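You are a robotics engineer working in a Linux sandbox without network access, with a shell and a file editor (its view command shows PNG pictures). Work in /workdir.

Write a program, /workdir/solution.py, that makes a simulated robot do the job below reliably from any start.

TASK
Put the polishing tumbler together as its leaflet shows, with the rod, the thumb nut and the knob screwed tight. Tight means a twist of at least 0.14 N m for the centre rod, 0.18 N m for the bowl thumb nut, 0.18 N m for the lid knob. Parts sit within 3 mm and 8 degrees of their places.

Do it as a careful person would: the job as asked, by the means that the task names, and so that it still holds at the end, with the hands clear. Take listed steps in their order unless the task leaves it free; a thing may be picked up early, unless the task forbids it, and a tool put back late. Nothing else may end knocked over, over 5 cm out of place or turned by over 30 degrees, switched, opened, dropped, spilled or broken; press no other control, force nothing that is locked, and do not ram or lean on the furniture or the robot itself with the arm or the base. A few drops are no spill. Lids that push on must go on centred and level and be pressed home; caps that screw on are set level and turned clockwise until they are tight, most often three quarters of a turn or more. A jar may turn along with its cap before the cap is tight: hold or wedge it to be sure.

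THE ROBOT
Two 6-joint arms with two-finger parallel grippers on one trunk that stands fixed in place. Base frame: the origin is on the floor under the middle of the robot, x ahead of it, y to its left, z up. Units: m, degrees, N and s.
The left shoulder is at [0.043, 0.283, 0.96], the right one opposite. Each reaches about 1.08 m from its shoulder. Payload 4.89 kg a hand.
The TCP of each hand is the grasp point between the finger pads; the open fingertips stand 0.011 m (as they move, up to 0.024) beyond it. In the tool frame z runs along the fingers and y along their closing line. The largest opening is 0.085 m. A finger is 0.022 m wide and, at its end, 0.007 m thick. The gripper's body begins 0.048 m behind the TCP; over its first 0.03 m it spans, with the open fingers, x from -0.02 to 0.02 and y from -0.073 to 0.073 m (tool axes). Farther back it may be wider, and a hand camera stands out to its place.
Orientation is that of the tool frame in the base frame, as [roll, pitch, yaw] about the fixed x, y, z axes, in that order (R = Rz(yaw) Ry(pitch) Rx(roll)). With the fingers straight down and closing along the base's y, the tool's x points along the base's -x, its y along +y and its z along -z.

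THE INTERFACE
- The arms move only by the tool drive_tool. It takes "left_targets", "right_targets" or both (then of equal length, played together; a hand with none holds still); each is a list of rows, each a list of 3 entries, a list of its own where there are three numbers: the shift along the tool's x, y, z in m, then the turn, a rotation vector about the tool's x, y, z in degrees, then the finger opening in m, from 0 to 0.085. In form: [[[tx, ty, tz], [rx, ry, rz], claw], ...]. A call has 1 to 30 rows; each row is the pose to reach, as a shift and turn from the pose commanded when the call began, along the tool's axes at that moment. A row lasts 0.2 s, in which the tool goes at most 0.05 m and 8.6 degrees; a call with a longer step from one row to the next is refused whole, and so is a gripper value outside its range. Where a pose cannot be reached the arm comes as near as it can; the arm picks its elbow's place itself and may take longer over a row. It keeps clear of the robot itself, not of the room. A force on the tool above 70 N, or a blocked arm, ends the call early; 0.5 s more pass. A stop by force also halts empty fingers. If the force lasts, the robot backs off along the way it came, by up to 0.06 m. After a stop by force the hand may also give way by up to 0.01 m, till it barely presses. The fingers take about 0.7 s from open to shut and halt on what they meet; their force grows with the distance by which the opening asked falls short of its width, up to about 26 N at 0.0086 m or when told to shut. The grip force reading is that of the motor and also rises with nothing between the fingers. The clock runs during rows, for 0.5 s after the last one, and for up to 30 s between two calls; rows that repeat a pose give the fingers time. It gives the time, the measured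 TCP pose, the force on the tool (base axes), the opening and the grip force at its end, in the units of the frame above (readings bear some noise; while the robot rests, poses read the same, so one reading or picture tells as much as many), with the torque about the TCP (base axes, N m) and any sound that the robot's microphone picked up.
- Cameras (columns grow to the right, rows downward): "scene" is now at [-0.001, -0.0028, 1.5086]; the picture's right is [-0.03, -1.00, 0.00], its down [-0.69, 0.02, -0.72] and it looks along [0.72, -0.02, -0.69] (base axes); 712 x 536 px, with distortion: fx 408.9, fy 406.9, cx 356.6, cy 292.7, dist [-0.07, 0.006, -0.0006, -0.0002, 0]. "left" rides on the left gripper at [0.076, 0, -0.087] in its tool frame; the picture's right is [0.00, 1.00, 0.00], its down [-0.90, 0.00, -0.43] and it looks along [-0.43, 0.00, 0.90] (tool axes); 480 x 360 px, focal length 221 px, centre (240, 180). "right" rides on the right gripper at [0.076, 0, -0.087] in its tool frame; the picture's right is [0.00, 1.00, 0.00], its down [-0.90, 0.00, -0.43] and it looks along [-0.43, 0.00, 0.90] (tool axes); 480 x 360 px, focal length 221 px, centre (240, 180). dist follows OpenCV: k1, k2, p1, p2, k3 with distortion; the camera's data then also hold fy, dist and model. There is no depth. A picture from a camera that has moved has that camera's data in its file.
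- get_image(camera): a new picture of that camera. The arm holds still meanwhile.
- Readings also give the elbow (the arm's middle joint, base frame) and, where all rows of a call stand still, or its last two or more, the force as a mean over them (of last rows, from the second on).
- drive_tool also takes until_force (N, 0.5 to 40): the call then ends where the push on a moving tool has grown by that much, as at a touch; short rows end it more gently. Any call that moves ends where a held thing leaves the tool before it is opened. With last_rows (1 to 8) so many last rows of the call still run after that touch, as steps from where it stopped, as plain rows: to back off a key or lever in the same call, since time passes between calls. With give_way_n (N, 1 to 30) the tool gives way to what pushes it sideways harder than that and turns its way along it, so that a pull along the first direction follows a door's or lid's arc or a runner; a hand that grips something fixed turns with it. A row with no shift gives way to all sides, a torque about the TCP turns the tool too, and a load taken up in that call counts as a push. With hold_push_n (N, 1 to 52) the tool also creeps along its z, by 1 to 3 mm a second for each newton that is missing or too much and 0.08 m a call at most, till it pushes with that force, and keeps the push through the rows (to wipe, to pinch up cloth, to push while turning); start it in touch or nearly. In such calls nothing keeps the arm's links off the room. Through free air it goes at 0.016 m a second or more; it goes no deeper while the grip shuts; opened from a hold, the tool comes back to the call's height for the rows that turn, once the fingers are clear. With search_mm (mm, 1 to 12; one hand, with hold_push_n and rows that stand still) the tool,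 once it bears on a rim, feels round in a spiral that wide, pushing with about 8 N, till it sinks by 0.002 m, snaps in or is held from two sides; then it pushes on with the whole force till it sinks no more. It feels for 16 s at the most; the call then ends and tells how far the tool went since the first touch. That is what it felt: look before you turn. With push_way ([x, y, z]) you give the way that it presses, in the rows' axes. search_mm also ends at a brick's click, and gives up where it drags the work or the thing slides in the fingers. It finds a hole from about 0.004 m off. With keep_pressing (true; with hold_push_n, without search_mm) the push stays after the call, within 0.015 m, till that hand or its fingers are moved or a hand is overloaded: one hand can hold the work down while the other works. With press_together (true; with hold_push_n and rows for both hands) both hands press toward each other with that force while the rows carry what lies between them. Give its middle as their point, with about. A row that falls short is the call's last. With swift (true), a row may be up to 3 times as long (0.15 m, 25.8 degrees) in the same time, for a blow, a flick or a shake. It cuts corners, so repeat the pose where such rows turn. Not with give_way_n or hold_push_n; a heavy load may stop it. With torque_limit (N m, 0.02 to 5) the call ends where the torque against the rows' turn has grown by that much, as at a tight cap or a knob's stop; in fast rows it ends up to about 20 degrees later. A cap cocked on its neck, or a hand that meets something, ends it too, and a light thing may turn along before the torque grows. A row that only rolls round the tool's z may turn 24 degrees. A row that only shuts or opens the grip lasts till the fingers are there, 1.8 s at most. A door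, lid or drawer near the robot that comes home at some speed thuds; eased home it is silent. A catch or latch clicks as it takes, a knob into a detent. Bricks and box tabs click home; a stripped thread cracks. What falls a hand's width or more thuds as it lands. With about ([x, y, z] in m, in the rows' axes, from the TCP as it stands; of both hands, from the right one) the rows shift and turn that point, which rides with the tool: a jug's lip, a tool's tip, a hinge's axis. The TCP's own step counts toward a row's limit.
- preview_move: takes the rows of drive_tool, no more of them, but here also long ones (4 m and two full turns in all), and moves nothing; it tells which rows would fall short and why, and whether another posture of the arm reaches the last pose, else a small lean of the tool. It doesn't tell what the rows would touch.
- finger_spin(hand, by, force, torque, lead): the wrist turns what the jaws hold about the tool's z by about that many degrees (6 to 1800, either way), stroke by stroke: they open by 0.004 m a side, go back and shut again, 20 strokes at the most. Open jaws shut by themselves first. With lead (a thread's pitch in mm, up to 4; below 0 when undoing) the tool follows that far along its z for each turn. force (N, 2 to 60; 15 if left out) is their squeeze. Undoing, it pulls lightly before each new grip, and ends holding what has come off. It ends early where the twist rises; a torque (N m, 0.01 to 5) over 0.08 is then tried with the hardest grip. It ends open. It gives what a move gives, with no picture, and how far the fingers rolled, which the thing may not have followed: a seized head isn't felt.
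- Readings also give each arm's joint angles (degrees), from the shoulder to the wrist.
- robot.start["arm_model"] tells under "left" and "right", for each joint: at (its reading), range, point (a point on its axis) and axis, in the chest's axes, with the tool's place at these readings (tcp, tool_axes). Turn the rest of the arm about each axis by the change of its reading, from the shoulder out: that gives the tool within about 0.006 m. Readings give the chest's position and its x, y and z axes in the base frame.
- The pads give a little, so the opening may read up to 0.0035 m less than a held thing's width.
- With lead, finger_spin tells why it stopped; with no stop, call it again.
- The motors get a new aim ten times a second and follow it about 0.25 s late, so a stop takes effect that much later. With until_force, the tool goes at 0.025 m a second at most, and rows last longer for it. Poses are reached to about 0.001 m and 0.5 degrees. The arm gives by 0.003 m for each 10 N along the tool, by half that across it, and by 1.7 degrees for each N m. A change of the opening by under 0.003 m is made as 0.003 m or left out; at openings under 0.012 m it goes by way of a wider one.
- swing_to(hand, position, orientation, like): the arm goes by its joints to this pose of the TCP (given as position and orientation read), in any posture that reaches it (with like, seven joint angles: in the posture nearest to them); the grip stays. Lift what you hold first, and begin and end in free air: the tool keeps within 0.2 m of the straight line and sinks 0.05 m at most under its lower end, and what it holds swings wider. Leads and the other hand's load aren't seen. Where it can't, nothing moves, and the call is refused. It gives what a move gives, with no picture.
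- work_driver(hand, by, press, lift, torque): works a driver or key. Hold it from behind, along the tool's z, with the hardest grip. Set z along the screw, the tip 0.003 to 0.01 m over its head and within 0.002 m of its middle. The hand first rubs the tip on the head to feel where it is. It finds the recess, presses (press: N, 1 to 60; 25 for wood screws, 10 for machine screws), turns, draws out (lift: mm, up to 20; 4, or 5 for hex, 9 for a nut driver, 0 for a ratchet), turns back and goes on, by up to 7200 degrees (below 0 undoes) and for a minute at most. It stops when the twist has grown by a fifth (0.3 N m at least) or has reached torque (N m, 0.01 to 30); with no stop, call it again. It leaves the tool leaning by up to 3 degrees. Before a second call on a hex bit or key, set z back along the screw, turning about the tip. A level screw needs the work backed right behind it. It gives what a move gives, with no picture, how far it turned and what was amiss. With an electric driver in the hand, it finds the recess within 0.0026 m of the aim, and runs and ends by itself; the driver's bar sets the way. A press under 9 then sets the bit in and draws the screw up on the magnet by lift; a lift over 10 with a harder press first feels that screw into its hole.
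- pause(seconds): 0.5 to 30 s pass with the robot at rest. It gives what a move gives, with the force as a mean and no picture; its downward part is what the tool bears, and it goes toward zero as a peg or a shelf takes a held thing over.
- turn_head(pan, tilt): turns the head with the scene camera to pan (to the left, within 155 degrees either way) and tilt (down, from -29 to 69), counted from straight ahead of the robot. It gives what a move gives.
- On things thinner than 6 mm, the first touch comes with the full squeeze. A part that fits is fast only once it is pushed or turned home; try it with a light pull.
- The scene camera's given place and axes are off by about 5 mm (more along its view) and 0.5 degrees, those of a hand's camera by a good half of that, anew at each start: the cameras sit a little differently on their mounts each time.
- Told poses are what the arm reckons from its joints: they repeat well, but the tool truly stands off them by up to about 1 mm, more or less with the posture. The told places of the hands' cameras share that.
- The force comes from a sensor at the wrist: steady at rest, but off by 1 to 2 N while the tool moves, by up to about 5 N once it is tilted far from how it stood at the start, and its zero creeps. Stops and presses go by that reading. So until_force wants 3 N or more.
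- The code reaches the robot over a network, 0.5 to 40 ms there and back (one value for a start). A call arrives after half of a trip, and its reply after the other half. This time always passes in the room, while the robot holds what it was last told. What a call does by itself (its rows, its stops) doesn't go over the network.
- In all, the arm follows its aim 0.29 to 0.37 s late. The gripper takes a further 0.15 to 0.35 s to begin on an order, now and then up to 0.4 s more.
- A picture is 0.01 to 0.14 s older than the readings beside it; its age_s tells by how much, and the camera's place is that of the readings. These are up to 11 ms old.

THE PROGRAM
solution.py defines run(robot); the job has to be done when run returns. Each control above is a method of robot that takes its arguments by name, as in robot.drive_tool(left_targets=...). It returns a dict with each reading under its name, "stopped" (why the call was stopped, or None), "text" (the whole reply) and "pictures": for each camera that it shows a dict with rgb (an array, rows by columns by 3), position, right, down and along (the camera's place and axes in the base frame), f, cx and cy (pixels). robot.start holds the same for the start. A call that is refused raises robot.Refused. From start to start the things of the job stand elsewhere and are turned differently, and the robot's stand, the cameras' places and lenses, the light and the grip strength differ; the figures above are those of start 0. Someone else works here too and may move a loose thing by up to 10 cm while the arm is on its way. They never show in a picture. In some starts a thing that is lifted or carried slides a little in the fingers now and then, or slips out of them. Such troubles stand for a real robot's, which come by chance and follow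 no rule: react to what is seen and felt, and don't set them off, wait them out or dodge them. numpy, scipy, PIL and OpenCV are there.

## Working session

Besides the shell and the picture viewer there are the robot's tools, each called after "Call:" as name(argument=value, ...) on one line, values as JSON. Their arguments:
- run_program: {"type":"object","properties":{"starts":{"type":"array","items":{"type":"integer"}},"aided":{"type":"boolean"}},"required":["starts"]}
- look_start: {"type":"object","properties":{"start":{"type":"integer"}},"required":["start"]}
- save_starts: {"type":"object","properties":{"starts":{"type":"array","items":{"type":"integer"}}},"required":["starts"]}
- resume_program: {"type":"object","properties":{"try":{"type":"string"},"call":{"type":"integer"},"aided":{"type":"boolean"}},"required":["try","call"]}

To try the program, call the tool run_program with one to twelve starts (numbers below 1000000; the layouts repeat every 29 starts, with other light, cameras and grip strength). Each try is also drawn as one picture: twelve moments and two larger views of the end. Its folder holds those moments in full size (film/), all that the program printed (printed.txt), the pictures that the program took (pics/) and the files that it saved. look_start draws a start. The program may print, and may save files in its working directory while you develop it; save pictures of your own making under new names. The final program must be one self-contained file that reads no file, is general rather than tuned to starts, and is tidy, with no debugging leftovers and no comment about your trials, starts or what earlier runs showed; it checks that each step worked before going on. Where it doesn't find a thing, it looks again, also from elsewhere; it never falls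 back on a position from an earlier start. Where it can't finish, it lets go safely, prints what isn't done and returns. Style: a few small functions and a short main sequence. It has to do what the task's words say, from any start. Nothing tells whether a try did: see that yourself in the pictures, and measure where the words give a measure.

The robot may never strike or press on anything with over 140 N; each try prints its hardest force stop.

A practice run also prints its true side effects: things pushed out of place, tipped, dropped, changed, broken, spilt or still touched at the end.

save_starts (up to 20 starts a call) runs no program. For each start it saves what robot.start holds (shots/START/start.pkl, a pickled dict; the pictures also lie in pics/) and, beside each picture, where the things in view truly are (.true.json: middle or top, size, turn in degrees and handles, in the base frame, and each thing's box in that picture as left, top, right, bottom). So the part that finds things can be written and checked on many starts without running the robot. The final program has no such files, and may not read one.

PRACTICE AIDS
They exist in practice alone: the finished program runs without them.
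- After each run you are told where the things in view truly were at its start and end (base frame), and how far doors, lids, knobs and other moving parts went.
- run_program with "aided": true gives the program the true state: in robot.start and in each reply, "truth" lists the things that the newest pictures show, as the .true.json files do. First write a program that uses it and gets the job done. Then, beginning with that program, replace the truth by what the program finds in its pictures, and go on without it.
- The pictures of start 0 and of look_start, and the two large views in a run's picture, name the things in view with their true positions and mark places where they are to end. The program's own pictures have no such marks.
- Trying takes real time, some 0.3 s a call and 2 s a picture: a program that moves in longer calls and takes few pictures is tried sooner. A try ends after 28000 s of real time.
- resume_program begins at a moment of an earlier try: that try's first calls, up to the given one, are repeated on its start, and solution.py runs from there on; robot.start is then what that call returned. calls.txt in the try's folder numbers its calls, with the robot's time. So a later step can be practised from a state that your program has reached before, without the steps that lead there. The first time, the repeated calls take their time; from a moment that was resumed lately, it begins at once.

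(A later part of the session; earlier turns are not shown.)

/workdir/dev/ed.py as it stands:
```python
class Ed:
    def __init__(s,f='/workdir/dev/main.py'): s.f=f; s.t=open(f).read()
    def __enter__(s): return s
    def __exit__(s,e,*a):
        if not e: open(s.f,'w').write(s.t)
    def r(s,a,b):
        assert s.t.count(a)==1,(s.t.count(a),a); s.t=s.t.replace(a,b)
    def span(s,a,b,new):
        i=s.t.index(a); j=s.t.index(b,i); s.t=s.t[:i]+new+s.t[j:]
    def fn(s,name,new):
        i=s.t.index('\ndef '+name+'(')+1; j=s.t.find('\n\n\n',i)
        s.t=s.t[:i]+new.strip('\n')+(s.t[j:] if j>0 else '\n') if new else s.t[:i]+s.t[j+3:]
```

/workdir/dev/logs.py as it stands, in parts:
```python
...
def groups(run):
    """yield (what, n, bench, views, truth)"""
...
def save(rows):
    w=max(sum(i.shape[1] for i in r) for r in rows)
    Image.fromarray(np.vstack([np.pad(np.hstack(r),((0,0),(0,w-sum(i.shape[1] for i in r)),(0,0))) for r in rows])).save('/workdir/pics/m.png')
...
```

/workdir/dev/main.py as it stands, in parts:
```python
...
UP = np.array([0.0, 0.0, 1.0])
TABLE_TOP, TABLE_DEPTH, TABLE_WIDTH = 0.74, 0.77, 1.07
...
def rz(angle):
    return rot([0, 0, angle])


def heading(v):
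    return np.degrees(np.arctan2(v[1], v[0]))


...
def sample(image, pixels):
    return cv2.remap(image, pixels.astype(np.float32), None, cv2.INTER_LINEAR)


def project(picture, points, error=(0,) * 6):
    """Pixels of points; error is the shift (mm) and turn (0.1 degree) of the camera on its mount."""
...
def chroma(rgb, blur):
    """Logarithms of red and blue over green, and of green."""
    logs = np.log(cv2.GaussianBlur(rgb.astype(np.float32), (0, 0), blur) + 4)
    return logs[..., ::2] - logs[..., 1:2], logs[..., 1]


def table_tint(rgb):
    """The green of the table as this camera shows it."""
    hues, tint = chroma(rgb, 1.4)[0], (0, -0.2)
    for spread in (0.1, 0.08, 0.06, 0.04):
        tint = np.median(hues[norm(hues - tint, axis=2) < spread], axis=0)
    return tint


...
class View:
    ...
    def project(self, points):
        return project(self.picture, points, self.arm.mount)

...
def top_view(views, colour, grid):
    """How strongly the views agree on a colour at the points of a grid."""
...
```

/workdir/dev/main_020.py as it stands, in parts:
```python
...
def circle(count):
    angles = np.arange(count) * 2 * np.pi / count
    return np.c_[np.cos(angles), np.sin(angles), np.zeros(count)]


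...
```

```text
truly, at the start (base frame, m): tumbler base middle [0.844, -0.027, 0.771], turned -99.0 degrees; coil spring middle [0.853, 0.082, 0.748], turned 1.0 degrees; coil spring middle [0.675, 0.143, 0.763], turned -111.0 degrees; coil spring middle [0.889, 0.091, 0.755], turned -95.0 degrees; coil spring middle [0.798, 0.112, 0.763], turned 24.0 degrees; motor plate middle [0.915, 0.27, 0.792], turned -90.0 degrees; rubber cushion middle [0.745, 0.27, 0.762], turned -90.0 degrees; tumbler bowl middle [0.925, -0.23, 0.783], turned -90.0 degrees; tumbler lid middle [0.745, -0.23, 0.76], turned -90.0 degrees; lid washer middle [0.705, -0.375, 0.758], turned -90.0 degrees; centre rod middle [1.019, -0.408, 0.76], turned -22.0 degrees; bowl thumb nut middle [0.921, -0.394, 0.755], turned 63.0 degrees; lid knob middle [0.772, -0.427, 0.753], turned -111.0 degrees; bowl board middle [0.835, -0.28, 0.754], turned -90.0 degrees; spring board middle [0.83, 0.23, 0.752], turned -90.0 degrees
truly, at the end (base frame, m): tumbler base middle [0.844, -0.026, 0.771], turned -100.0 degrees; coil spring middle [0.887, 0.004, 0.805], turned -171.0 degrees; motor plate middle [0.845, -0.026, 0.814], turned -99.0 degrees; tumbler bowl middle [0.845, -0.025, 0.864], turned -69.0 degrees; tumbler lid middle [0.844, -0.025, 0.905], turned -69.0 degrees; lid knob middle [0.845, -0.026, 0.932], turned -179.0 degrees
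                                                                                                                                                                                                                                                                                                                                                                                                                                                                                                                                                                                                                                                                                                                                                                                                                                                                                                                                                                                                                                                                                                                                                                                                                                                                                                                                                                                                                                                                                                                                                                                                                                                                                                                                                                                                                                                                                                                                                                                                                                                                                                                                                                                                                                                                                                                                                                                                                                                                           
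SUM t=1866 real=2986 s-0 T1:did not go home s0x3 T4:held thing left  p1 c0 r-0 b-0 n-0 l-0 w-0 T11:held thing left  k-0

start 64: the program ran to its end; ended at 1526 s after 482 calls; force stops 0; side effects: none; picture: runs/024_start64/film.png
truly, at the start (base frame, m): tumbler base middle [0.822, -0.04, 0.771], turned -92.0 degrees; coil spring middle [0.775, 0.167, 0.763], turned -16.0 degrees; coil spring middle [0.628, 0.146, 0.763], turned 62.0 degrees; coil spring middle [0.728, 0.095, 0.755], turned -124.0 degrees; coil spring middle [0.827, 0.082, 0.748], turned 179.0 degrees; motor plate middle [0.865, 0.27, 0.792], turned -90.0 degrees; rubber cushion middle [0.695, 0.27, 0.762], turned -90.0 degrees; tumbler bowl middle [0.876, -0.244, 0.783], turned -90.0 degrees; tumbler lid middle [0.696, -0.244, 0.76], turned -90.0 degrees; lid washer middle [0.656, -0.389, 0.758], turned -90.0 degrees; centre rod middle [1.026, -0.368, 0.752], turned 135.0 degrees; bowl thumb nut middle [0.779, -0.416, 0.755], turned 177.0 degrees; lid knob middle [0.727, -0.374, 0.757], turned -162.0 degrees; bowl board middle [0.786, -0.294, 0.754], turned -90.0 degrees; spring board middle [0.78, 0.23, 0.752], turned -90.0 degrees
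truly, at the end (base frame, m): tumbler base middle [0.822, -0.04, 0.771], turned -92.0 degrees; coil spring middle [0.786, -0.002, 0.805], turned 79.0 degrees; coil spring middle [0.784, -0.076, 0.805], turned 61.0 degrees; motor plate middle [0.822, -0.04, 0.814], turned -90.0 degrees; tumbler bowl middle [0.822, -0.039, 0.864], turned -76.0 degrees; tumbler lid middle [0.822, -0.039, 0.905], turned -78.0 degrees; lid knob middle [0.822, -0.04, 0.932], turned 64.0 degrees
                                                                                                                                                                                                                                                                                                                                                                                                                                                                                                                                                                                                                                                                                                                                                                                                                                                                                                                                                                                                                                                                                                                                                                                                                                                                                                                                                                                                                                                                                                                                                                                                                                                                                                                                                                                                                                                                                                                                                                                              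                                                                                                                                                                                                                                                                                                                                                                                                                                                                                                                      
SUM t=1526 real=2876 s0x2 s1x2 p1 c1 r-0 b0 n0 l0 w-0 T11:held thing left  k-0

start 65: the program ran to its end; ended at 1329 s after 413 calls; force stops 0; side effects: none; picture: runs/024_start65/film.png
truly, at the start (base frame, m): tumbler base middle [0.871, -0.008, 0.771], turned -81.0 degrees; coil spring middle [0.753, 0.115, 0.763], turned -157.0 degrees; coil spring middle [0.834, 0.254, 0.763], turned -108.0 degrees; coil spring middle [0.683, 0.12, 0.763], turned 4.0 degrees; coil spring middle [0.841, 0.156, 0.763], turned 165.0 degrees; motor plate middle [0.923, 0.277, 0.792], turned -90.0 degrees; rubber cushion middle [0.753, 0.277, 0.762], turned -90.0 degrees; tumbler bowl middle [0.925, -0.23, 0.783], turned -90.0 degrees; tumbler lid middle [0.745, -0.23, 0.76], turned -90.0 degrees; lid washer middle [0.705, -0.375, 0.758], turned -90.0 degrees; centre rod middle [0.983, -0.351, 0.76], turned 89.0 degrees; bowl thumb nut middle [0.871, -0.349, 0.755], turned 54.0 degrees; lid knob middle [0.873, -0.423, 0.754], turned 70.0 degrees; spring board middle [0.838, 0.237, 0.752], turned -90.0 degrees; bowl board middle [0.835, -0.28, 0.754], turned -90.0 degrees
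truly, at the end (base frame, m): tumbler base middle [0.843, -0.016, 0.771], turned -79.0 degrees; coil spring middle [0.8, 0.014, 0.805], turned 62.0 degrees; motor plate middle [0.843, -0.016, 0.814], turned -79.0 degrees; rubber cushion middle [0.842, -0.017, 0.827], turned -110.0 degrees; tumbler bowl middle [0.843, -0.016, 0.864], turned -66.0 degrees; tumbler lid middle [0.843, -0.017, 0.905], turned -64.0 degrees; lid knob middle [0.843, -0.016, 0.932], turned 35.0 degrees
                                                                                                                                                                                                                                                                                                                                                                                                                                                                                                                                                                                                                                                                                                                                                                                                                                                                                                                                                                                                                                                                                                                                                                                                                                                                                                                                                                                                                                                                                                                                                                                                                                                                                                                                                                                                                                                                                                                                                                                         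                                                                                                                                                                                                                                                                                                                                                                                                                                                                                                                                          
SUM t=1329 real=2228 s-0 s0x2 s-0 p0 c0 r-1 b-0 n-0 l-0 w-0 k-0

start 69: the program ran to its end; ended at 1577 s after 525 calls; force stops 0; side effects: none; picture: runs/024_start69/film.png
truly, at the start (base frame, m): tumbler base middle [0.801, -0.031, 0.771], turned -99.0 degrees; coil spring middle [0.852, 0.166, 0.763], turned 94.0 degrees; coil spring middle [0.693, 0.101, 0.763], turned 165.0 degrees; coil spring middle [0.835, 0.368, 0.755], turned -75.0 degrees; coil spring middle [0.77, 0.073, 0.748], turned -1.0 degrees; motor plate middle [0.922, 0.258, 0.792], turned -91.0 degrees; rubber cushion middle [0.752, 0.261, 0.762], turned -91.0 degrees; tumbler bowl middle [0.925, -0.23, 0.783], turned -90.0 degrees; tumbler lid middle [0.745, -0.23, 0.76], turned -90.0 degrees; lid washer middle [0.705, -0.375, 0.758], turned -90.0 degrees; centre rod middle [1.004, -0.4, 0.752], turned 171.0 degrees; bowl thumb nut middle [0.836, -0.393, 0.755], turned -66.0 degrees; lid knob middle [0.772, -0.356, 0.757], turned -146.0 degrees; spring board middle [0.837, 0.22, 0.752], turned -91.0 degrees
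truly, at the end (base frame, m): tumbler base middle [0.801, -0.032, 0.771], turned -99.0 degrees; coil spring middle [0.77, 0.011, 0.805], turned 86.0 degrees; coil spring middle [0.758, -0.062, 0.805], turned 128.0 degrees; motor plate middle [0.8, -0.032, 0.814], turned -99.0 degrees; tumbler bowl middle [0.801, -0.031, 0.864], turned -69.0 degrees; tumbler lid middle [0.801, -0.031, 0.905], turned -70.0 degrees; lid knob middle [0.8, -0.032, 0.932], turned 91.0 degrees
                                                                                                                                                                                                                                                                                                                                                                                                                                                                                                                                                                                                                                                                                                                                                                                                                                                                                                                                                                                                                                                                                                                                                                                                                                                                                                                                                                                                                                                                                                                                                                                                                                                                                                                                                                                                                                                                                                                                                                                                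                                                                                                                                                                                                                                                                                                                                                                                                                                                                             
SUM t=1577 real=2569 s1x3 T3:fingers missed s-1 T4:held thing left  p1 c1 r-1 b-1 T8:held thing left  n-1 l-1 w-1 k-1

start 71: the program ran to its end; ended at 1463 s after 469 calls; force stops 0; side effects: none; picture: runs/024_start71/film.png
truly, at the start (base frame, m): tumbler base middle [0.887, -0.07, 0.771], turned -79.0 degrees; coil spring middle [0.699, 0.082, 0.763], turned -6.0 degrees; coil spring middle [0.925, 0.03, 0.748], turned 4.0 degrees; coil spring middle [0.755, 0.075, 0.763], turned -4.0 degrees; coil spring middle [0.857, 0.063, 0.763], turned 14.0 degrees; motor plate middle [0.915, 0.22, 0.792], turned -90.0 degrees; rubber cushion middle [0.745, 0.22, 0.762], turned -90.0 degrees; tumbler bowl middle [0.911, -0.302, 0.783], turned -85.0 degrees; tumbler lid middle [0.732, -0.318, 0.76], turned -85.0 degrees; lid washer middle [0.705, -0.466, 0.758], turned -85.0 degrees; centre rod middle [1.077, -0.425, 0.749], turned -109.0 degrees; bowl thumb nut middle [0.867, -0.419, 0.755], turned -61.0 degrees; lid knob middle [0.814, -0.456, 0.757], turned 5.0 degrees; bowl board middle [0.826, -0.36, 0.754], turned -85.0 degrees; spring board middle [0.83, 0.18, 0.752], turned -90.0 degrees
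truly, at the end (base frame, m): tumbler base middle [0.869, -0.073, 0.771], turned -77.0 degrees; coil spring middle [0.824, -0.045, 0.805], turned -37.0 degrees; motor plate middle [0.869, -0.072, 0.814], turned -75.0 degrees; tumbler bowl middle [0.869, -0.072, 0.864], turned -72.0 degrees; tumbler lid middle [0.868, -0.072, 0.905], turned -70.0 degrees; lid washer middle [0.869, -0.073, 0.92], turned -54.0 degrees; centre rod middle [0.869, -0.072, 0.892], turned 93.0 degrees; lid knob middle [0.869, -0.072, 0.932], turned -116.0 degrees
                                                                                                                                                                                                                                                                                                                                                                                                                                                                                                                                                                                                                                                                                                                                                                                                                                                                                                                                                                                                                                                                                                                                                                                                                                                                                                                                                                                                                                                                                                                                                                                                                                                                                                                                                                                                                                                                                                                          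                                                                                                                                                                                                                                                                                                                                                                                                                                                                                                                                                                                        
SUM t=1463 real=2471 s0x2 s-0 s-1 p-0 c1 r-0 b0 n0 l0 w0 T11:held thing left  k0

start 72: the program ran to its end; ended at 1369 s after 423 calls; force stops 0; side effects: none; picture: runs/024_start72/film.png
truly, at the start (base frame, m): tumbler base middle [0.818, -0.033, 0.771], turned -89.0 degrees; coil spring middle [0.905, 0.093, 0.755], turned 137.0 degrees; coil spring middle [0.814, 0.118, 0.763], turned 111.0 degrees; coil spring middle [0.866, 0.155, 0.763], turned -87.0 degrees; coil spring middle [0.664, 0.136, 0.748], turned 90.0 degrees; motor plate middle [0.925, 0.283, 0.792], turned -87.0 degrees; rubber cushion middle [0.755, 0.275, 0.762], turned -87.0 degrees; tumbler bowl middle [0.926, -0.238, 0.783], turned -91.0 degrees; tumbler lid middle [0.746, -0.235, 0.76], turned -91.0 degrees; lid washer middle [0.703, -0.379, 0.758], turned -91.0 degrees; centre rod middle [0.973, -0.411, 0.76], turned -50.0 degrees; bowl thumb nut middle [0.885, -0.347, 0.755], turned 19.0 degrees; lid knob middle [0.767, -0.385, 0.757], turned 107.0 degrees; spring board middle [0.842, 0.239, 0.752], turned -87.0 degrees; bowl board middle [0.835, -0.286, 0.754], turned -91.0 degrees
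truly, at the end (base frame, m): tumbler base middle [0.818, -0.033, 0.771], turned -89.0 degrees; coil spring middle [0.78, -0.07, 0.805], turned 6.0 degrees; motor plate middle [0.817, -0.033, 0.814], turned -89.0 degrees; rubber cushion middle [0.817, -0.032, 0.827], turned -100.0 degrees; tumbler bowl middle [0.817, -0.033, 0.864], turned -77.0 degrees; tumbler lid middle [0.816, -0.033, 0.905], turned -77.0 degrees; lid knob middle [0.817, -0.033, 0.932], turned -6.0 degrees
                                                                                                                                                                                                                                                                                                                                                                                                                                                                                                                                                                                                                                                                                                                                                                                                                                                                                                                                                                                                                                                                                                                                                                                                                                                                                                                                                                                                                                                                                                                                                                                                                                                                                                                                                                                                                                                                                                                                                                                         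                                                                                                                                                                                                                                                                                                                                                                                                                                                                                                                                                  
SUM t=1369 real=2328 s-1 s0x3 p-0 c0 r-0 b1 n0 l0 w0 k0

start 73: the program ran to its end; ended at 1356 s after 420 calls; force stops 0; side effects: none; picture: runs/024_start73/film.png
truly, at the start (base frame, m): tumbler base middle [0.823, -0.025, 0.771], turned -82.0 degrees; coil spring middle [0.721, 0.112, 0.763], turned 163.0 degrees; coil spring middle [0.772, 0.096, 0.755], turned 16.0 degrees; coil spring middle [0.861, 0.092, 0.755], turned 72.0 degrees; coil spring middle [0.848, 0.173, 0.763], turned -121.0 degrees; motor plate middle [0.915, 0.27, 0.792], turned -90.0 degrees; rubber cushion middle [0.745, 0.27, 0.762], turned -90.0 degrees; tumbler bowl middle [0.906, -0.231, 0.783], turned -88.0 degrees; tumbler lid middle [0.726, -0.238, 0.76], turned -88.0 degrees; lid washer middle [0.692, -0.385, 0.758], turned -88.0 degrees; centre rod middle [1.054, -0.313, 0.749], turned -56.0 degrees; bowl thumb nut middle [0.853, -0.413, 0.755], turned -60.0 degrees; lid knob middle [0.791, -0.347, 0.757], turned 83.0 degrees; bowl board middle [0.818, -0.284, 0.754], turned -88.0 degrees; spring board middle [0.83, 0.23, 0.752], turned -90.0 degrees
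truly, at the end (base frame, m): tumbler base middle [0.823, -0.025, 0.771], turned -82.0 degrees; coil spring middle [0.782, 0.007, 0.805], turned 61.0 degrees; coil spring middle [0.791, -0.067, 0.805], turned 166.0 degrees; motor plate middle [0.823, -0.025, 0.814], turned -82.0 degrees; rubber cushion middle [0.823, -0.024, 0.827], turned -112.0 degrees; tumbler bowl middle [0.822, -0.025, 0.864], turned -67.0 degrees; tumbler lid middle [0.823, -0.025, 0.905], turned -63.0 degrees; lid washer middle [0.823, -0.025, 0.92], turned -46.0 degrees; lid knob middle [0.823, -0.025, 0.932], turned 2.0 degrees
                                                                                                                                                                                                                                                                                                                                                                                                                                                                                                                                                                                                                                                                                                                                                                                                                                                                                                                                                                                                                                                                                                                                                                                                                                                                                                                                                                                                                                                                                                                                                                                                                                                                                                                                                                                                                                                        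                                                                                                                                                                                                                                                                                                                                                                                                                                                                                                                                                                                                                                                                                  
SUM t=1356 real=2359 s1x3 s-1 p-1 c-1 r-0 b1 n1 l0 w0 k0
```

```bash
cd /workdir && grep -v "survey \(bowl\|motor\|lid\|cushion\|washer\|thumb\|knob\|centre\|spring\)" runs/024_start62/printed.txt | head -14 | cut -c1-400; echo; grep -v "survey \(bowl\|motor\|lid\|cushion\|washer\|thumb\|knob\|centre\)" runs/024_start59/printed.txt | awk '/FELT spring/{f=1} f' | head -36 | cut -c1-250; tail -32 runs/024_start59/printed.txt | cut -c1-290; echo;  grep -B5 -A22 "held thing" runs/024_start61/printed.txt | grep -v "survey \(bowl\|motor\|lid\|cushion\|washer\|thumb\|knob\|centre\)" | cut -c1-250
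```

```text
[  23 #18]   survey base at [ 895.7 -348.8    0. ] tilt 0 hd 0 turn 0.0 sc 0.00
[  65 #24] TROUBLE the tumbler is not where it was
spring: the tumbler is not where it was
[  86 #35]       r drive_tool [] [ 287.2 -253.9  248. ] F [0.5, 0.7, 0.4] w 85.1 the right forearm leant on something, up to 56 N | stopped in row 7 (right hand): the arm was blocked
[  86 #35] TROUBLE stopped in row 7 (right hand): the arm was blocked; the commanded pose is now the measured one
spring: stopped in row 7 (right hand): the arm was blocked; the commanded pose is now the measured one
[  90 #36]       r drive_tool [] [ 399.2 -617.6  361.7] F [0.4, 0.9, 0.3] w 85.1 the right forearm leant on something, up to 15 N
[ 106 #46]       r drive_tool [] [ 272.3 -173.1  247.2] F [0.2, 0.2, 0.3] w 85.1 the right forearm leant on something, up to 82 N | stopped in row 4 (right hand): the arm was blocked (forearm on something outside)
[ 106 #46] TROUBLE stopped in row 4 (right hand): the arm was blocked (forearm on something outside); the commanded pose is now the measured one
spring: stopped in row 4 (right hand): the arm was blocked (forearm on something outside); the commanded pose is now the measured one
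[ 107 #47]       r drive_tool [] [ 281.6 -206.5  255.2] F [-0.1, 1.1, 0.1] w 85.1 the right forearm leant on something, up to 41 N | stopped in row 3 (right hand): the arm was blocked
[ 107 #47] TROUBLE stopped in row 3 (right hand): the arm was blocked; the commanded pose is now the measured one
spring: stopped in row 3 (right hand): the arm was blocked; the commanded pose is now the measured one
[ 108 #48]       r drive_tool [] [ 283.9 -212.4  256.7] F [-0.1, -0.3, 0.1] w 85.1 the right forearm leant on something, up to 20 N | stopped in row 2 (right hand): the arm was blocked

[ 101 #46]   FELT spring -0.6
[ 101 #47]   seat spring at [899.3 -51.9  50. ] tilt 0 hd 0 turn 34.8 sc 0.00 | ERR [-0.7  0.1  0. ] tilt 1 turn 30
[ 120 #56] inspect right spring at [800.1  88.6   7. ] tilt 0 hd 0 turn 0.0 sc 0.65 | ERR [-1.9 -0.4 -1. ] tilt 0 turn 8
[ 120 #56]   pick tool tilt 0 roll -4 width 17 open 29 bite 15.0 cost 34
[ 131 #60]   gripped w 16.8 [800.3  88.7  45.6]
[ 135 #64]   in hand spring at [827.1 -38.9  91.6] tilt 0 hd -179 turn 4.6 sc 0.65 | ERR [-2.  -0.9 -1.4] tilt 1 turn 11 tool tilt 0 yaw 34 w 16.8
[ 141 #65]   lowered [-0.7 -0.  -5.3]
[ 146 #69]   in hand spring at [ 759.8 -150.1   19.8] tilt 0 hd -15 turn 0.1 sc 0.65 | ERR [-1.2 -0.1 -1.2] tilt 1 turn 7 tool tilt 0 yaw 30 w 16.8
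[ 149 #70]       r drive_tool ['until_force'] [ 760.2 -149.9   37.7] F [0.0, -0.6, 1.3] w 16.8 stopped in row 13 (right hand): touch
[ 150 #71]       r drive_tool ['until_force'] [ 760.2 -149.9   37.7] F [0.1, -0.6, 0.9] w 16.8 stopped in row 3 (right hand): touch
[ 150 #71]   lowered [ 0.1  0.  -0.9]
[ 153 #73] TROUBLE the spring did not go home
spring: the spring did not go home
[ 182 #93]   survey base at [938.5 -67.5   0. ] tilt 0 hd 0 turn 34.8 sc 0.00
[ 182 #93]   survey spring at [ 762.1 -150.6   -1. ] tilt 0 hd 0 turn 0.0 sc 0.54
[ 182 #93]   survey spring at [864.9  41.   -1. ] tilt 0 hd 0 turn 0.0 sc 0.70
[ 182 #93]   survey spring at [852.9 130.3   7. ] tilt 0 hd 0 turn 0.0 sc 0.59
[ 208 #99] gauge right base at [935.4 -66.2   0. ] tilt 0 hd 0 turn 34.8 sc 0.00 | ERR [-0.6 -0.2  0. ] tilt 0 turn 37 mount [ 0.8 -1.5  1.2 -2.  -0.3 -0.1]
[ 223 #106] inspect right spring at [861.  42.  -1.] tilt 0 hd 0 turn 0.0 sc 0.67 | ERR [-1. -0. -1.] tilt 0 turn 43
[ 223 #106]   pick tool tilt 10 roll 38 width 17 open 29 bite 13.0 cost 43
[ 233 #110]   gripped w 16.8 [857.9  42.8  38.7]
[ 238 #114]   in hand spring at [905.8 -22.8  91.9] tilt 0 hd -28 turn 50.0 sc 0.67 | ERR [-1.1  0.2 -1.1] tilt 1 turn 15 tool tilt 10 yaw 35 w 16.8
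[ 243 #115]       r drive_tool ['until_force'] [903.2 -25.4 100.7] F [0.1, -0.3, 1.1] w 16.8 stopped in row 19 (right hand): touch
[ 244 #116]       r drive_tool ['until_force'] [903.1 -25.4 100.7] F [0.5, -0.3, 1.1] w 16.8 stopped in row 4 (right hand): touch
[ 244 #116]   lowered [ 0.  -0.1 11. ]
[ 248 #117]       r drive_tool ['hold_push_n', 'search_mm', 'push_way'] [901.9 -26.3  88.5] F [0.1, 0.1, 1.3] w 16.8 the right tool went since the first touch: [-0.0011, -0.0008, -0.012] | stopped in row 5 (right hand): it sank and bears again, or is
[ 250 #118]       r drive_tool ['until_force'] [901.9 -26.3  88.5] F [0.5, 0.1, 1.4] w 16.8 stopped in row 3 (right hand): touch
[ 251 #119]       r drive_tool ['until_force'] [901.8 -26.3  88.5] F [0.2, 0.0, 1.6] w 16.8 stopped in row 3 (right hand): touch
[ 251 #119]   inserted [-1.3 -1.  -1.2]
[ 258 #123]       r drive_tool ['until_force'] [902.2 -25.6 104.5] F [-0.2, -0.4, 1.2] w 7.9 stopped in row 14 (right hand): touch
[ 259 #124]       r drive_tool ['until_force'] [902.2 -25.6 104.4] F [-0.3, -0.3, 1.5] w 7.9 stopped in row 4 (right hand): touch
[ 259 #124]   FELT spring -0.8
[ 259 #125]   seat spring at [905.7 -23.5  50. ] tilt 0 hd 0 turn 34.8 sc 0.00 | ERR [0.7 0.5 0. ] tilt 0 turn 14
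[ 279 #135] inspect right spring at [848.4 131.1   7. ] tilt 0 hd 0 turn 0.0 sc 0.61 | ERR [-1.6  0.1 -1. ] tilt 0 turn 36
[ 279 #135]   pick tool tilt 20 roll -3 width 17 open 29 bite 11.0 cost 56
[ 289 #139]   gripped w 18.0 [842.  127.4  47.6]
[1059 #447]   lowered [ 0.1 -0.3  0.1]
[1083 #457] inspect right centre rod at [775.8 -89.5   0. ] tilt 0 hd 0 turn 210.0 sc 0.79 | ERR [-1.2  0.5  0.5] tilt 0 turn 62
[1083 #457]   pick tool tilt 0 roll 0 width 25 open 37 bite 9.0 cost 45
[1103 #461]   gripped w 24.7 [775.7 -89.5  41.8]
[1108 #465]   in hand centre rod at [774.9 -90.6  20. ] tilt 0 hd 9 turn 30.0 sc 0.79 | ERR [-1.1  0.4 -0.5] tilt 0 turn 62 tool tilt 0 yaw 15 w 24.7
[1111 #466]       r drive_tool ['until_force'] [774.6 -90.6  41.8] F [-0.5, 0.4, 2.5] w 24.7 stopped in row 14 (right hand): touch
[1112 #467]       r drive_tool ['until_force'] [774.6 -90.6  41.8] F [-0.5, 0.6, 2.7] w 24.7 stopped in row 4 (right hand): touch
[1112 #467]   lowered [-0.4 -0.6  0. ]
[1135 #477] inspect right centre rod at [774.8 -90.1   0. ] tilt 0 hd 0 turn 210.0 sc 0.80 | ERR [-1.2 -0.1  0.5] tilt 0 turn 62
[1135 #477]   pick tool tilt 0 roll -0 width 25 open 37 bite 9.0 cost 45
[1153 #481]   gripped w 24.7 [774.2 -90.2  41.4]
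[1158 #485]   in hand centre rod at [775.1 -90.   19.9] tilt 0 hd 15 turn 30.0 sc 0.80 | ERR [-0.8  0.1  0.4] tilt 0 turn 62 tool tilt 0 yaw 15 w 24.7
[1161 #486]       r drive_tool ['until_force'] [774.3 -90.2  41.6] F [0.2, 0.3, 2.7] w 24.7 stopped in row 13 (right hand): touch
[1162 #487]       r drive_tool ['until_force'] [774.3 -90.2  41.6] F [0.2, 0.4, 3.0] w 24.7 stopped in row 3 (right hand): touch
[1162 #487]   lowered [-0.1 -0.   0.2]
[1184 #497] inspect right centre rod at [774.7 -89.6   0. ] tilt 0 hd 0 turn 210.0 sc 0.79 | ERR [-1.3  0.4  0.5] tilt 0 turn 62
[1184 #497]   pick tool tilt 0 roll 0 width 25 open 37 bite 9.0 cost 45
[1201 #501]   gripped w 24.7 [775.  -89.5  41.8]
[1205 #505]   in hand centre rod at [775.  -90.   19.9] tilt 0 hd 99 turn 30.0 sc 0.79 | ERR [-1.   0.  -0.6] tilt 0 turn 62 tool tilt 0 yaw 15 w 24.7
[1208 #506]       r drive_tool ['until_force'] [775.3 -90.2  41.7] F [-0.3, 0.3, 3.0] w 24.7 stopped in row 13 (right hand): touch
[1210 #507]       r drive_tool ['until_force'] [775.3 -90.2  41.7] F [-0.2, 0.6, 2.8] w 24.7 stopped in row 3 (right hand): touch
[1210 #507]   lowered [ 0.  -0.3 -0.1]
[1234 #517] inspect right centre rod at [775.1 -89.7   0. ] tilt 0 hd 0 turn 210.0 sc 0.79 | ERR [-0.9  0.3  0.5] tilt 0 turn 62
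[1234 #517]   pick tool tilt 0 roll 0 width 25 open 37 bite 9.0 cost 45
[1255 #521]   gripped w 24.7 [775.3 -89.7  41.7]
[1260 #525]   in hand centre rod at [775.3 -90.1  20.3] tilt 0 hd 150 turn 30.0 sc 0.79 | ERR [-0.8 -0.1 -0.2] tilt 0 turn 62 tool tilt 0 yaw 15 w 24.7
[1263 #526]       r drive_tool ['until_force'] [775.1 -90.   41.7] F [0.2, 0.1, 3.4] w 24.7 stopped in row 14 (right hand): touch
[1264 #527]       r drive_tool ['until_force'] [775.1 -90.   41.7] F [0.5, 0.7, 3.0] w 24.7 stopped in row 4 (right hand): touch
[1264 #527]   lowered [-0.1 -0.1  0. ]
Stopped: the centre rod could not be fitted. Not done: centre rod, bowl, thumb nut, lid, washer, knob
                                                                                                                                                                                                                                                                                                  
SUM t=1272 real=1568 s-1 T1:did not go home s-1 s-0 s-1 p0 c-0

[ 247 #117]   FELT spring -0.8
[ 247 #118]   seat spring at [808.4 -54.9  50. ] tilt 0 hd 0 turn 40.0 sc 0.00 | ERR [-0.6  1.1  0. ] tilt 0 turn 17
[ 266 #127] inspect left spring at [733.5 107.3   7. ] tilt 0 hd 0 turn 0.0 sc 0.59 | ERR [-0.5  0.3 -1. ] tilt 0 turn 12
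[ 266 #127]   pick tool tilt 10 roll 1 width 17 open 29 bite 13.0 cost 42
[ 278 #131]   gripped w 16.8 [730.  108.3  46.7]
[ 282 #133]       l drive_tool [] [875.9 -57.8 147.4] F [-0.7, 0.8, -0.3] w 0.0 heard: thud | stopped in row 8 (left hand): the held thing left the tool
[ 282 #133] TROUBLE stopped in row 8 (left hand): the held thing left the tool; the commanded pose is now the measured one
spring: stopped in row 8 (left hand): the held thing left the tool; the commanded pose is now the measured one
[ 312 #153]   survey base at [848.6 -22.    0. ] tilt 0 hd 0 turn 40.0 sc 0.00
[ 312 #153] TROUBLE the spring is not to be seen
spring: the spring is not to be seen
[ 350 #171]   survey base at [848.5 -21.8   0. ] tilt 0 hd 0 turn 40.0 sc 0.00
[ 350 #171]   survey spring at [1093.6  131.5    8.5] tilt 90 hd -102 turn 0.0 sc 0.22
[ 381 #178] gauge left base at [848.1 -21.5   0. ] tilt 0 hd 0 turn 40.0 sc 0.00 | ERR [0.1 0.5 0. ] tilt 0 turn 40 mount [ 1.2  2.3 -0.2 -1.  -1.9 -1.5]
--
[1186 #517] gauge left base at [848.2 -21.4   0. ] tilt 0 hd 0 turn 40.0 sc 0.00 | ERR [0.2 0.6 0. ] tilt 0 turn 40 mount [ 1.2  2.3 -0.2 -1.  -1.9 -1.5]
[1201 #524] TROUBLE the spring is not where it was
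spring: the spring is not where it was
Stopped: the spring could not be fitted. Not done: spring, motor plate, cushion, centre rod, bowl, thumb nut, lid, washer, knob
                                                                                                                                                                                                                                                          
SUM t=1211 real=1319 s-1x3 T3:held thing left  T3:not seen T3:not where wasx6 T3:not seen T3:not where wasx3 T3:not seen T3:not where was
```

```bash
cd /workdir/dev && cat > t21.py <<'E'
from logs import *
rows=[]
for run,nn in (('024_start62',18),('024_start61',153)):
  for what,name,n,load,T in groups(run):
    if what=='survey' and n==nn:
        b,V=load(); print(run,b.table.yaw,b.table.front)
        print([(t['centre'],t['tilt']) for t in T if 'spring' in t['name'] and 'board' not in t['name']])
        ims=[cv2.resize(v.picture['rgb'],(320,240)) for v in V]
        L=pickle.load(open(f'/workdir/runs/{run}/log.pkl','rb'))
        rows+= [ims[:4]+[cv2.resize(L['start']['pictures']['scene']['rgb'],(320,240))],ims[4:]+[cv2.resize(np.dstack([(top_view(V,'white',b.table.grid+0.04*UP)+1)*127]*3).astype(np.uint8),(320,240))]]
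        print([a.tint for a in b.arms],table_tint(L['start']['pictures']['scene']['rgb'])*10); break
save(rows)
E
OMP_NUM_THREADS=1 timeout 300 python t21.py; cd ..; grep -h -B3 -A0 "drive_tool.*held thing left" runs/024*/printed.txt | grep -v "pick tool\|inspect\|^--" | cut -c1-200
```

```text
024_start62 -43 [ 1.1 -0.4  0.7]
[([0.625, -0.295, 0.763], 0), ([0.655, -0.361, 0.763], 0), ([0.681, -0.335, 0.763], 0), ([0.798, -0.443, 0.763], 0)]
[None, array([-0. , -0.2], dtype=float32)] [ 0.8 -1.2]
024_start61 0 [ 0.6 -0.1  0.7]
[([0.809, -0.056, 0.805], 0), ([0.86, -0.038, 0.759], 0), ([0.888, 0.012, 0.805], 0), ([0.815, 0.018, 0.805], 0)]
[array([-0. , -0.2], dtype=float32), array([ 0. , -0.2], dtype=float32)] [ 0.2 -1.8]
[ 278 #131]   gripped w 16.8 [730.  108.3  46.7]
[ 282 #133]       l drive_tool [] [875.9 -57.8 147.4] F [-0.7, 0.8, -0.3] w 0.0 heard: thud | stopped in row 8 (left hand): the held thing left the tool
[ 470 #218]   gripped w 32.0 [912.3 270.   90.4]
[ 471 #219]       l drive_tool [] [912.3 270.1 192.2] F [-0.8, 0.4, -0.1] w 0.0 stopped in row 4 (left hand): the held thing left the tool
[1517 #517]   gripped w 34.0 [ 773.2 -426.7   37. ]
[1519 #518]       r drive_tool [] [ 773.  -426.5  254.9] F [0.1, -0.9, -0.8] w 0.0 heard: thud | stopped in row 8 (right hand): the held thing left the tool
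[1290 #415]   gripped w 33.1 [ 727.1 -374.8   34.2]
[1295 #417]       r drive_tool [] [ 801.8 -115.3  253.6] F [-0.4, -0.4, -0.3] w 4.3 heard: thud | stopped in row 8 (right hand): the held thing left the tool
[ 430 #189]   gripped w 32.0 [923.7 258.7  89.5]
[ 431 #190]       l drive_tool [] [923.  258.8 192.6] F [0.0, -1.4, -1.1] w 0.0 stopped in row 4 (left hand): the held thing left the tool
[1014 #381]   gripped w 27.7 [ 836.1 -393.1   34.9]
[1016 #382]       r drive_tool [] [ 836.5 -393.8  152.5] F [0.1, 0.6, -1.4] w 0.0 stopped in row 4 (right hand): the held thing left the tool
[1247 #410]   gripped w 34.0 [ 815.3 -456.4   35.5]
[1252 #412]       r drive_tool [] [ 845.7 -246.8  253.5] F [-0.6, -0.5, -0.1] w 0.0 heard: thud | stopped in row 7 (right hand): the held thing left the tool
```

View /workdir/pics/m.png

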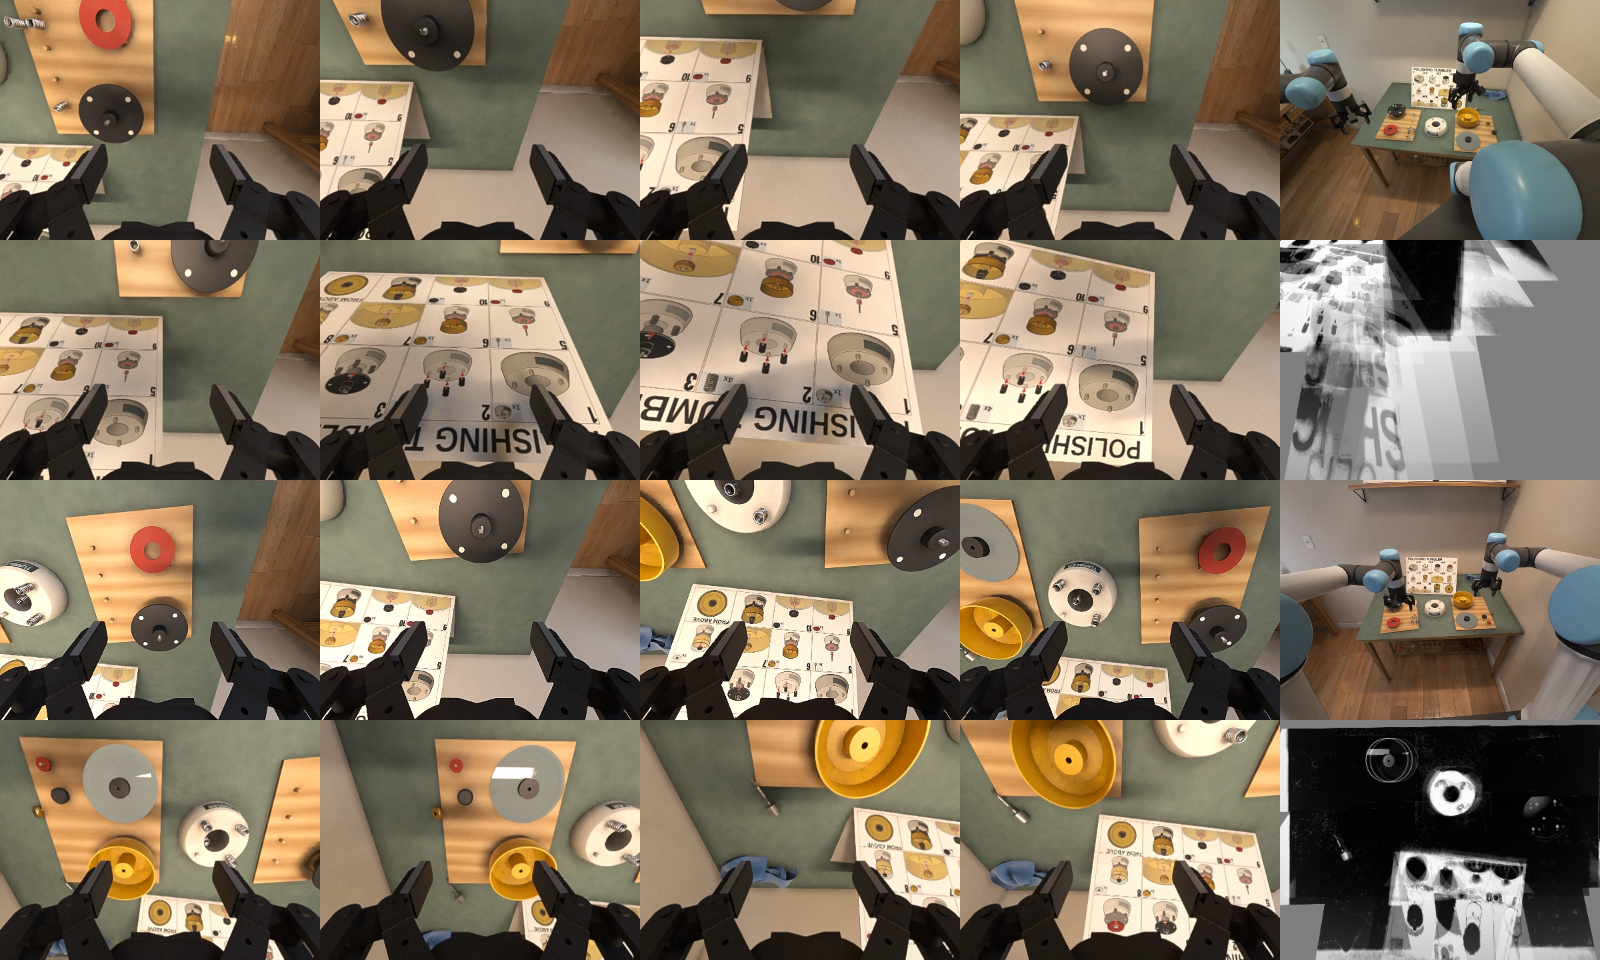

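Call:
save_starts(starts=[62,89,91,118,120,147,149,176,178,205,207,234,236,263,265,292,294,321,323,352])

```text
shots/62: start.pkl, pics/000_scene.true.json, pics/000_right.true.json, pics/000_left.true.json
shots/89: start.pkl, pics/000_scene.true.json, pics/000_right.true.json, pics/000_left.true.json
shots/91: start.pkl, pics/000_scene.true.json, pics/000_right.true.json, pics/000_left.true.json
shots/118: start.pkl, pics/000_scene.true.json, pics/000_right.true.json, pics/000_left.true.json
shots/120: start.pkl, pics/000_scene.true.json, pics/000_right.true.json, pics/000_left.true.json
shots/147: start.pkl, pics/000_scene.true.json, pics/000_right.true.json, pics/000_left.true.json
shots/149: start.pkl, pics/000_scene.true.json, pics/000_right.true.json, pics/000_left.true.json
shots/176: start.pkl, pics/000_scene.true.json, pics/000_right.true.json, pics/000_left.true.json
shots/178: start.pkl, pics/000_scene.true.json, pics/000_right.true.json, pics/000_left.true.json
shots/205: start.pkl, pics/000_scene.true.json, pics/000_right.true.json, pics/000_left.true.json
shots/207: start.pkl, pics/000_scene.true.json, pics/000_right.true.json, pics/000_left.true.json
shots/234: start.pkl, pics/000_scene.true.json, pics/000_right.true.json, pics/000_left.true.json
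shots/236: start.pkl, pics/000_scene.true.json, pics/000_right.true.json, pics/000_left.true.json
shots/263: start.pkl, pics/000_scene.true.json, pics/000_right.true.json, pics/000_left.true.json
shots/265: start.pkl, pics/000_scene.true.json, pics/000_right.true.json, pics/000_left.true.json
shots/292: start.pkl, pics/000_scene.true.json, pics/000_right.true.json, pics/000_left.true.json
shots/294: start.pkl, pics/000_scene.true.json, pics/000_right.true.json, pics/000_left.true.json
shots/321: start.pkl, pics/000_scene.true.json, pics/000_right.true.json, pics/000_left.true.json
shots/323: start.pkl, pics/000_scene.true.json, pics/000_right.true.json, pics/000_left.true.json
shots/352: start.pkl, pics/000_scene.true.json, pics/000_right.true.json, pics/000_left.true.json
```

```bash
cd /workdir && ls shots | wc -l; ls runs | wc -l; ls shots | sort -n | tr '\n' ' '
```

```text
36
78
0 1 2 3 4 5 6 7 8 9 10 11 12 13 14 15 62 89 91 118 120 147 149 176 178 205 207 234 236 263 265 292 294 321 323 352 
```

```bash
cd /workdir/dev && cat > t23.py <<'E'
from logs import *
import os
def scenes():
    S={}
    if os.path.exists('scenes.pkl'): S=pickle.load(open('scenes.pkl','rb'))
    for f in glob.glob('/workdir/shots/*/start.pkl'):
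        n=int(f.split('/')[-2])
        if n not in S: S[n]=pickle.load(open(f,'rb'))['pictures']['scene']
    for f in glob.glob('/workdir/runs/*/log.pkl'):
        n=int(f.split('/')[-2].split('start')[1])
        if n not in S: S[n]=pickle.load(open(f,'rb'))['start']['pictures']['scene']
    pickle.dump(S,open('scenes.pkl','wb')); return S
if __name__=='__main__':
  S=scenes(); rows=[]
  for n in sorted(S,key=lambda n:(n%29,n)):
    p=S[n]; hues,light=chroma(p['rgb'],1.4)
    look=heading(p['along']); g=np.dstack([*np.mgrid[0.6:1.2:0.005,-0.5:0.5:0.005],np.full((120,200),TABLE_TOP)])@rz(look).T
    top=sample(p['rgb'],project(p,g))
    print(n%29,n,'%.0f'%look,(table_tint(p['rgb'])*100).round(),(table_tint(top)*100).round(),end=' | ')
    if n in (62,89,91,118,0): rows.append(cv2.resize(top,(300,180)))
  save([rows])
E
OMP_NUM_THREADS=1 timeout 500 python t23.py
```

```text
0 0 -2 [ -0. -17.] [ -0. -18.] | 0 29 -0 [  1. -24.] [  1. -24.] | 0 58 -8 [  3. -22.] [  4. -22.] | 1 1 -2 [ -3. -22.] [ -3. -22.] | 1 59 -5 [  3. -21.] [  3. -22.] | 2 2 -41 [ -0. -15.] [ -0. -15.] | 2 31 -37 [  2. -19.] [  1. -19.] | 2 60 -37 [  3. -24.] [  2. -23.] | 2 89 -50 [  2. -21.] [  2. -22.] | 2 118 -48 [ -1. -20.] [ -0. -20.] | 2 147 -52 [  1. -19.] [  1. -20.] | 2 176 -39 [ -1. -20.] [ -0. -20.] | 2 205 -39 [  5. -22.] [  5. -22.] | 2 234 -42 [ -0. -26.] [ -0. -25.] | 2 263 -43 [  4. -19.] [  4. -20.] | 2 292 -50 [  0. -20.] [  1. -21.] | 2 321 -38 [ -0. -21.] [ -1. -21.] | 3 3 -3 [ -0. -18.] [ -1. -19.] | 3 32 -2 [ -0. -18.] [ -0. -18.] | 3 61 -3 [  2. -18.] [  2. -18.] | 4 4 -38 [  1. -22.] [  1. -21.] | 4 33 -40 [ -1. -18.] [ -1. -18.] | 4 62 -37 [  8. -12.] [ -6. -18.] | 4 91 -38 [ -3. -20.] [ -3. -20.] | 4 120 -48 [  1. -20.] [  2. -21.] | 4 149 -37 [ -3. -19.] [ -3. -19.] | 4 178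 -39 [ -0. -21.] [ -0. -21.] | 4 207 -49 [ -0. -21.] [  0. -22.] | 4 236 -41 [ -0. -19.] [ -0. -19.] | 4 265 -39 [ -2. -20.] [ -2. -20.] | 4 294 -40 [  2. -19.] [  1. -19.] | 4 323 -47 [ -2. -21.] [ -1. -21.] | 4 352 -40 [ -2. -17.] [ -2. -16.] | 5 5 -6 [  2. -20.] [  2. -20.] | 5 34 1 [  7. -27.] [  7. -27.] | 5 63 -2 [  3. -22.] [  3. -22.] | 6 6 -3 [  2. -21.] [  2. -21.] | 6 64 1 [  0. -20.] [  1. -21.] | 7 7 -9 [ -1. -20.] [ -1. -20.] | 7 65 -5 [  4. -23.] [  4. -23.] | 8 8 4 [ -0. -20.] [ -0. -20.] | 8 37 -4 [  3. -22.] [  3. -22.] | 9 9 9 [  3. -22.] [  3. -22.] | 10 10 -5 [  2. -19.] [  2. -20.] | 10 39 -7 [ -2. -20.] [ -2. -21.] | 11 11 -1 [  2. -21.] [  2. -21.] | 11 40 -3 [ -2. -18.] [ -2. -18.] | 11 69 -4 [ -6. -15.] [ -5. -15.] | 12 12 -6 [  3. -21.] [  3. -22.] | 12 41 -5 [ -0. -19.] [  0. -19.] | 13 13 -8 [ -2. -18.] [ -2. -18.] | 13 42 -3 [ -0. -17.] [ -0. -17.] | 13 71 -8 [  3. -22.] [  3. -22.] | 14 14 -5 [  2. -21.] [  3. -21.] | 14 43 -1 [ -0. -21.] [  0. -21.] | 14 72 -5 [  2. -22.] [  3. -22.] | 15 15 -1 [ -4. -18.] [ -4. -18.] | 15 73 -5 [  5. -24.] [  5. -24.] | 
```

View /workdir/pics/m.png

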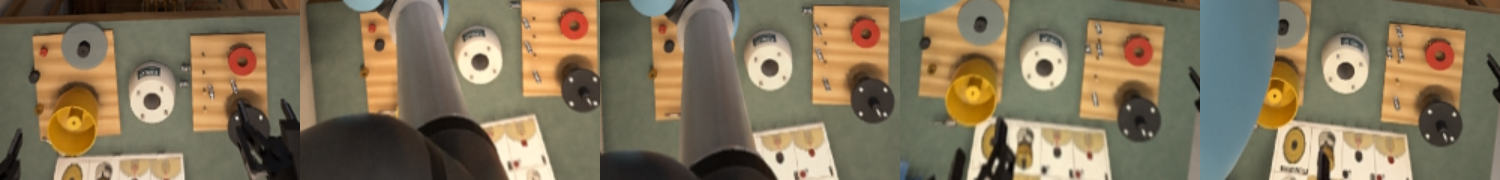

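```bash
cd /workdir/dev && cat > e.py <<'E'
from ed import Ed
with Ed() as e:
    e.fn('table_tint','''
def table_tint(rgb):
    """The green of the table as this camera shows it: the greenest of the picture's dull colours."""
    hues, light = chroma(rgb, 1.4)
    hues = hues[(norm(hues - (0, -0.2), axis=2) < 0.2) & (light > np.log(45))]
    tint = np.median(hues[(hues @ (2, 1)).argsort()[:len(hues) // 12]], axis=0)
    for spread in (0.06, 0.06, 0.05, 0.04):
        tint = np.median(hues[norm(hues - tint, axis=1) < spread], axis=0)
    return tint
''')
E
python e.py; cat > t24.py <<'E'
from t23 import *
import main_020
S=scenes(); P=[('s',n,p['rgb']) for n,p in S.items()]
if os.path.exists('firsts.pkl'): H=pickle.load(open('firsts.pkl','rb'))
else:
    H=[]
    for f in glob.glob('/workdir/runs/0[12][04]*/log.pkl'):
        L=pickle.load(open(f,'rb'))
        for side in ('left','right'):
            H+=[(side[0],f.split('/')[-2],cv2.imdecode(p['png'],1)) for p in L['pics'] if p['side']==side][:1]
    pickle.dump(H,open('firsts.pkl','wb'))
for name,f in (('old',main_020.table_tint),('new',table_tint)):
  for Q in (P,H):
    bad=[];worst=0;d=0
    for k,n,rgb in Q:
        t0=table_tint(rgb); d=max(d,norm(t0-f(rgb)) if n!=62 else 0)
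        for c,gain in zip(circle(8)[:,:2]*0.12,(0.7,1,1.2,0.7,1,1.2,0.7,1)):
            t=c+(0.01,-0.2); g=np.exp([t[0]-t0[0],0,t[1]-t0[1]])*gain
            e=norm(f(np.clip((rgb+4.)*g-4,0,255).astype(np.uint8))-t); worst=max(worst,e)
            if not e<0.025: bad.append((k,n))
    print(name,len(Q),len(bad),'%.3f %.3f'%(worst,d),bad[:6])
T=np.array([table_tint(h[2]) for h in H]); print(T.min(0)*100,T.max(0)*100,T.std(0)*100)
L=[np.median(np.exp(chroma(h[2],1.4)[1])[norm(chroma(h[2],1.4)[0]-table_tint(h[2]),axis=2)<0.04]) for h in H+P]; print(min(L),max(L))
E
OMP_NUM_THREADS=1 timeout 550 python t24.py
```

```text
old 58 213 0.194 0.001 [('s', 3), ('s', 3), ('s', 3), ('s', 3), ('s', 3), ('s', 3)]
old 75 239 0.229 0.122 [('l', '024_start72'), ('l', '024_start72'), ('r', '024_start72'), ('r', '024_start72'), ('r', '024_start72'), ('l', '014_start6')]
new 58 78 0.309 0.000 [('s', 3), ('s', 3), ('s', 176), ('s', 8), ('s', 5), ('s', 5)]
new 75 50 0.264 0.000 [('l', '024_start73'), ('l', '024_start65'), ('l', '024_start65'), ('r', '024_start65'), ('l', '014_start5'), ('l', '014_start5')]
[ -7.3 -33.9] [  6.8 -14. ] [2.8 3.1]
91.10168 251.06157
numpy/_core/fromnumeric.py:3860: RuntimeWarning: Mean of empty slice.
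  return _methods._mean(a, axis=axis, dtype=dtype,
numpy/_core/_methods.py:136: RuntimeWarning: invalid value encountered in divide
  ret = um.true_divide(
```

```bash
cd /workdir/dev && cat > e.py <<'E'
from ed import Ed
with Ed() as e:
    e.r("hues = hues[(norm(hues - (0, -0.2), axis=2) < 0.2) & (light > np.log(45))]","hues = hues[(abs(hues @ (1, -1) - 0.22) < 0.26) & (light > np.log(45))]")
    e.r("hues[(hues @ (2, 1)).argsort()[:len(hues) // 12]]","hues[hues.sum(axis=1).argsort()[:len(hues) // 10]]")
E
python e.py; sed -i "s/for name,f in (('old',main_020.table_tint),('new',table_tint)):/print([(k,n,table_tint(r)*100,main_020.table_tint(r)*100) for k,n,r in H+P if norm(table_tint(r)-main_020.table_tint(r))>0.01])\nfor name,f in (('new',table_tint),):/; s/bad.append((k,n))/bad.append((k,n,c*100,round(e*100)))/" t24.py; OMP_NUM_THREADS=1 timeout 550 python t24.py
```

```text
[('l', '024_start65', array([  2.6, -30. ], dtype=float32), array([ -3.9, -16.7], dtype=float32)), ('l', '014_start29', array([  3.1, -34.2], dtype=float32), array([  4.2, -21.8], dtype=float32)), ('l', '020_start29', array([  3. , -34.2], dtype=float32), array([  4.2, -21.8], dtype=float32)), ('s', 62, array([ -6.2, -18.3], dtype=float32), array([  7.8, -12.5], dtype=float32))]
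new 58 0 0.013 0.000 []
new 75 47 0.265 0.000 [('l', '024_start73', array([ 0., 12.]), 19), ('l', '024_start65', array([8.5, 8.5]), 4), ('l', '024_start65', array([ 0., 12.]), 6), ('l', '024_start65', array([-8.5, -8.5]), 15), ('l', '024_start65', array([ 8.5, -8.5]), 6), ('r', '024_start65', array([ 0., 12.]), 22)]
[ -7.3 -34.2] [  6.8 -14. ] [2.8 3.4]
91.101585 251.70155
```

```bash
cd /workdir/dev && cat > t25.py <<'E'
from t23 import *
H=pickle.load(open('firsts.pkl','rb')); r1=[];r2=[]
for k,n,rgb in H:
    if (k,n) in (('l','024_start65'),('l','020_start29'),('l','024_start73'),('r','024_start65')):
        hues,light=chroma(rgb,1.4); w=(abs(hues@(1,-1)-0.22)<0.26)&(light>np.log(45)); s=hues.sum(2); m=w&(s<np.percentile(s[w],10))
        r1.append(cv2.resize(rgb,(320,240))); r2.append(cv2.resize(np.dstack([m*255,w*120,w*120]).astype(np.uint8),(320,240)))
save([r1,r2])
E
OMP_NUM_THREADS=1 timeout 550 python t25.py
```

```text
(no output)
```

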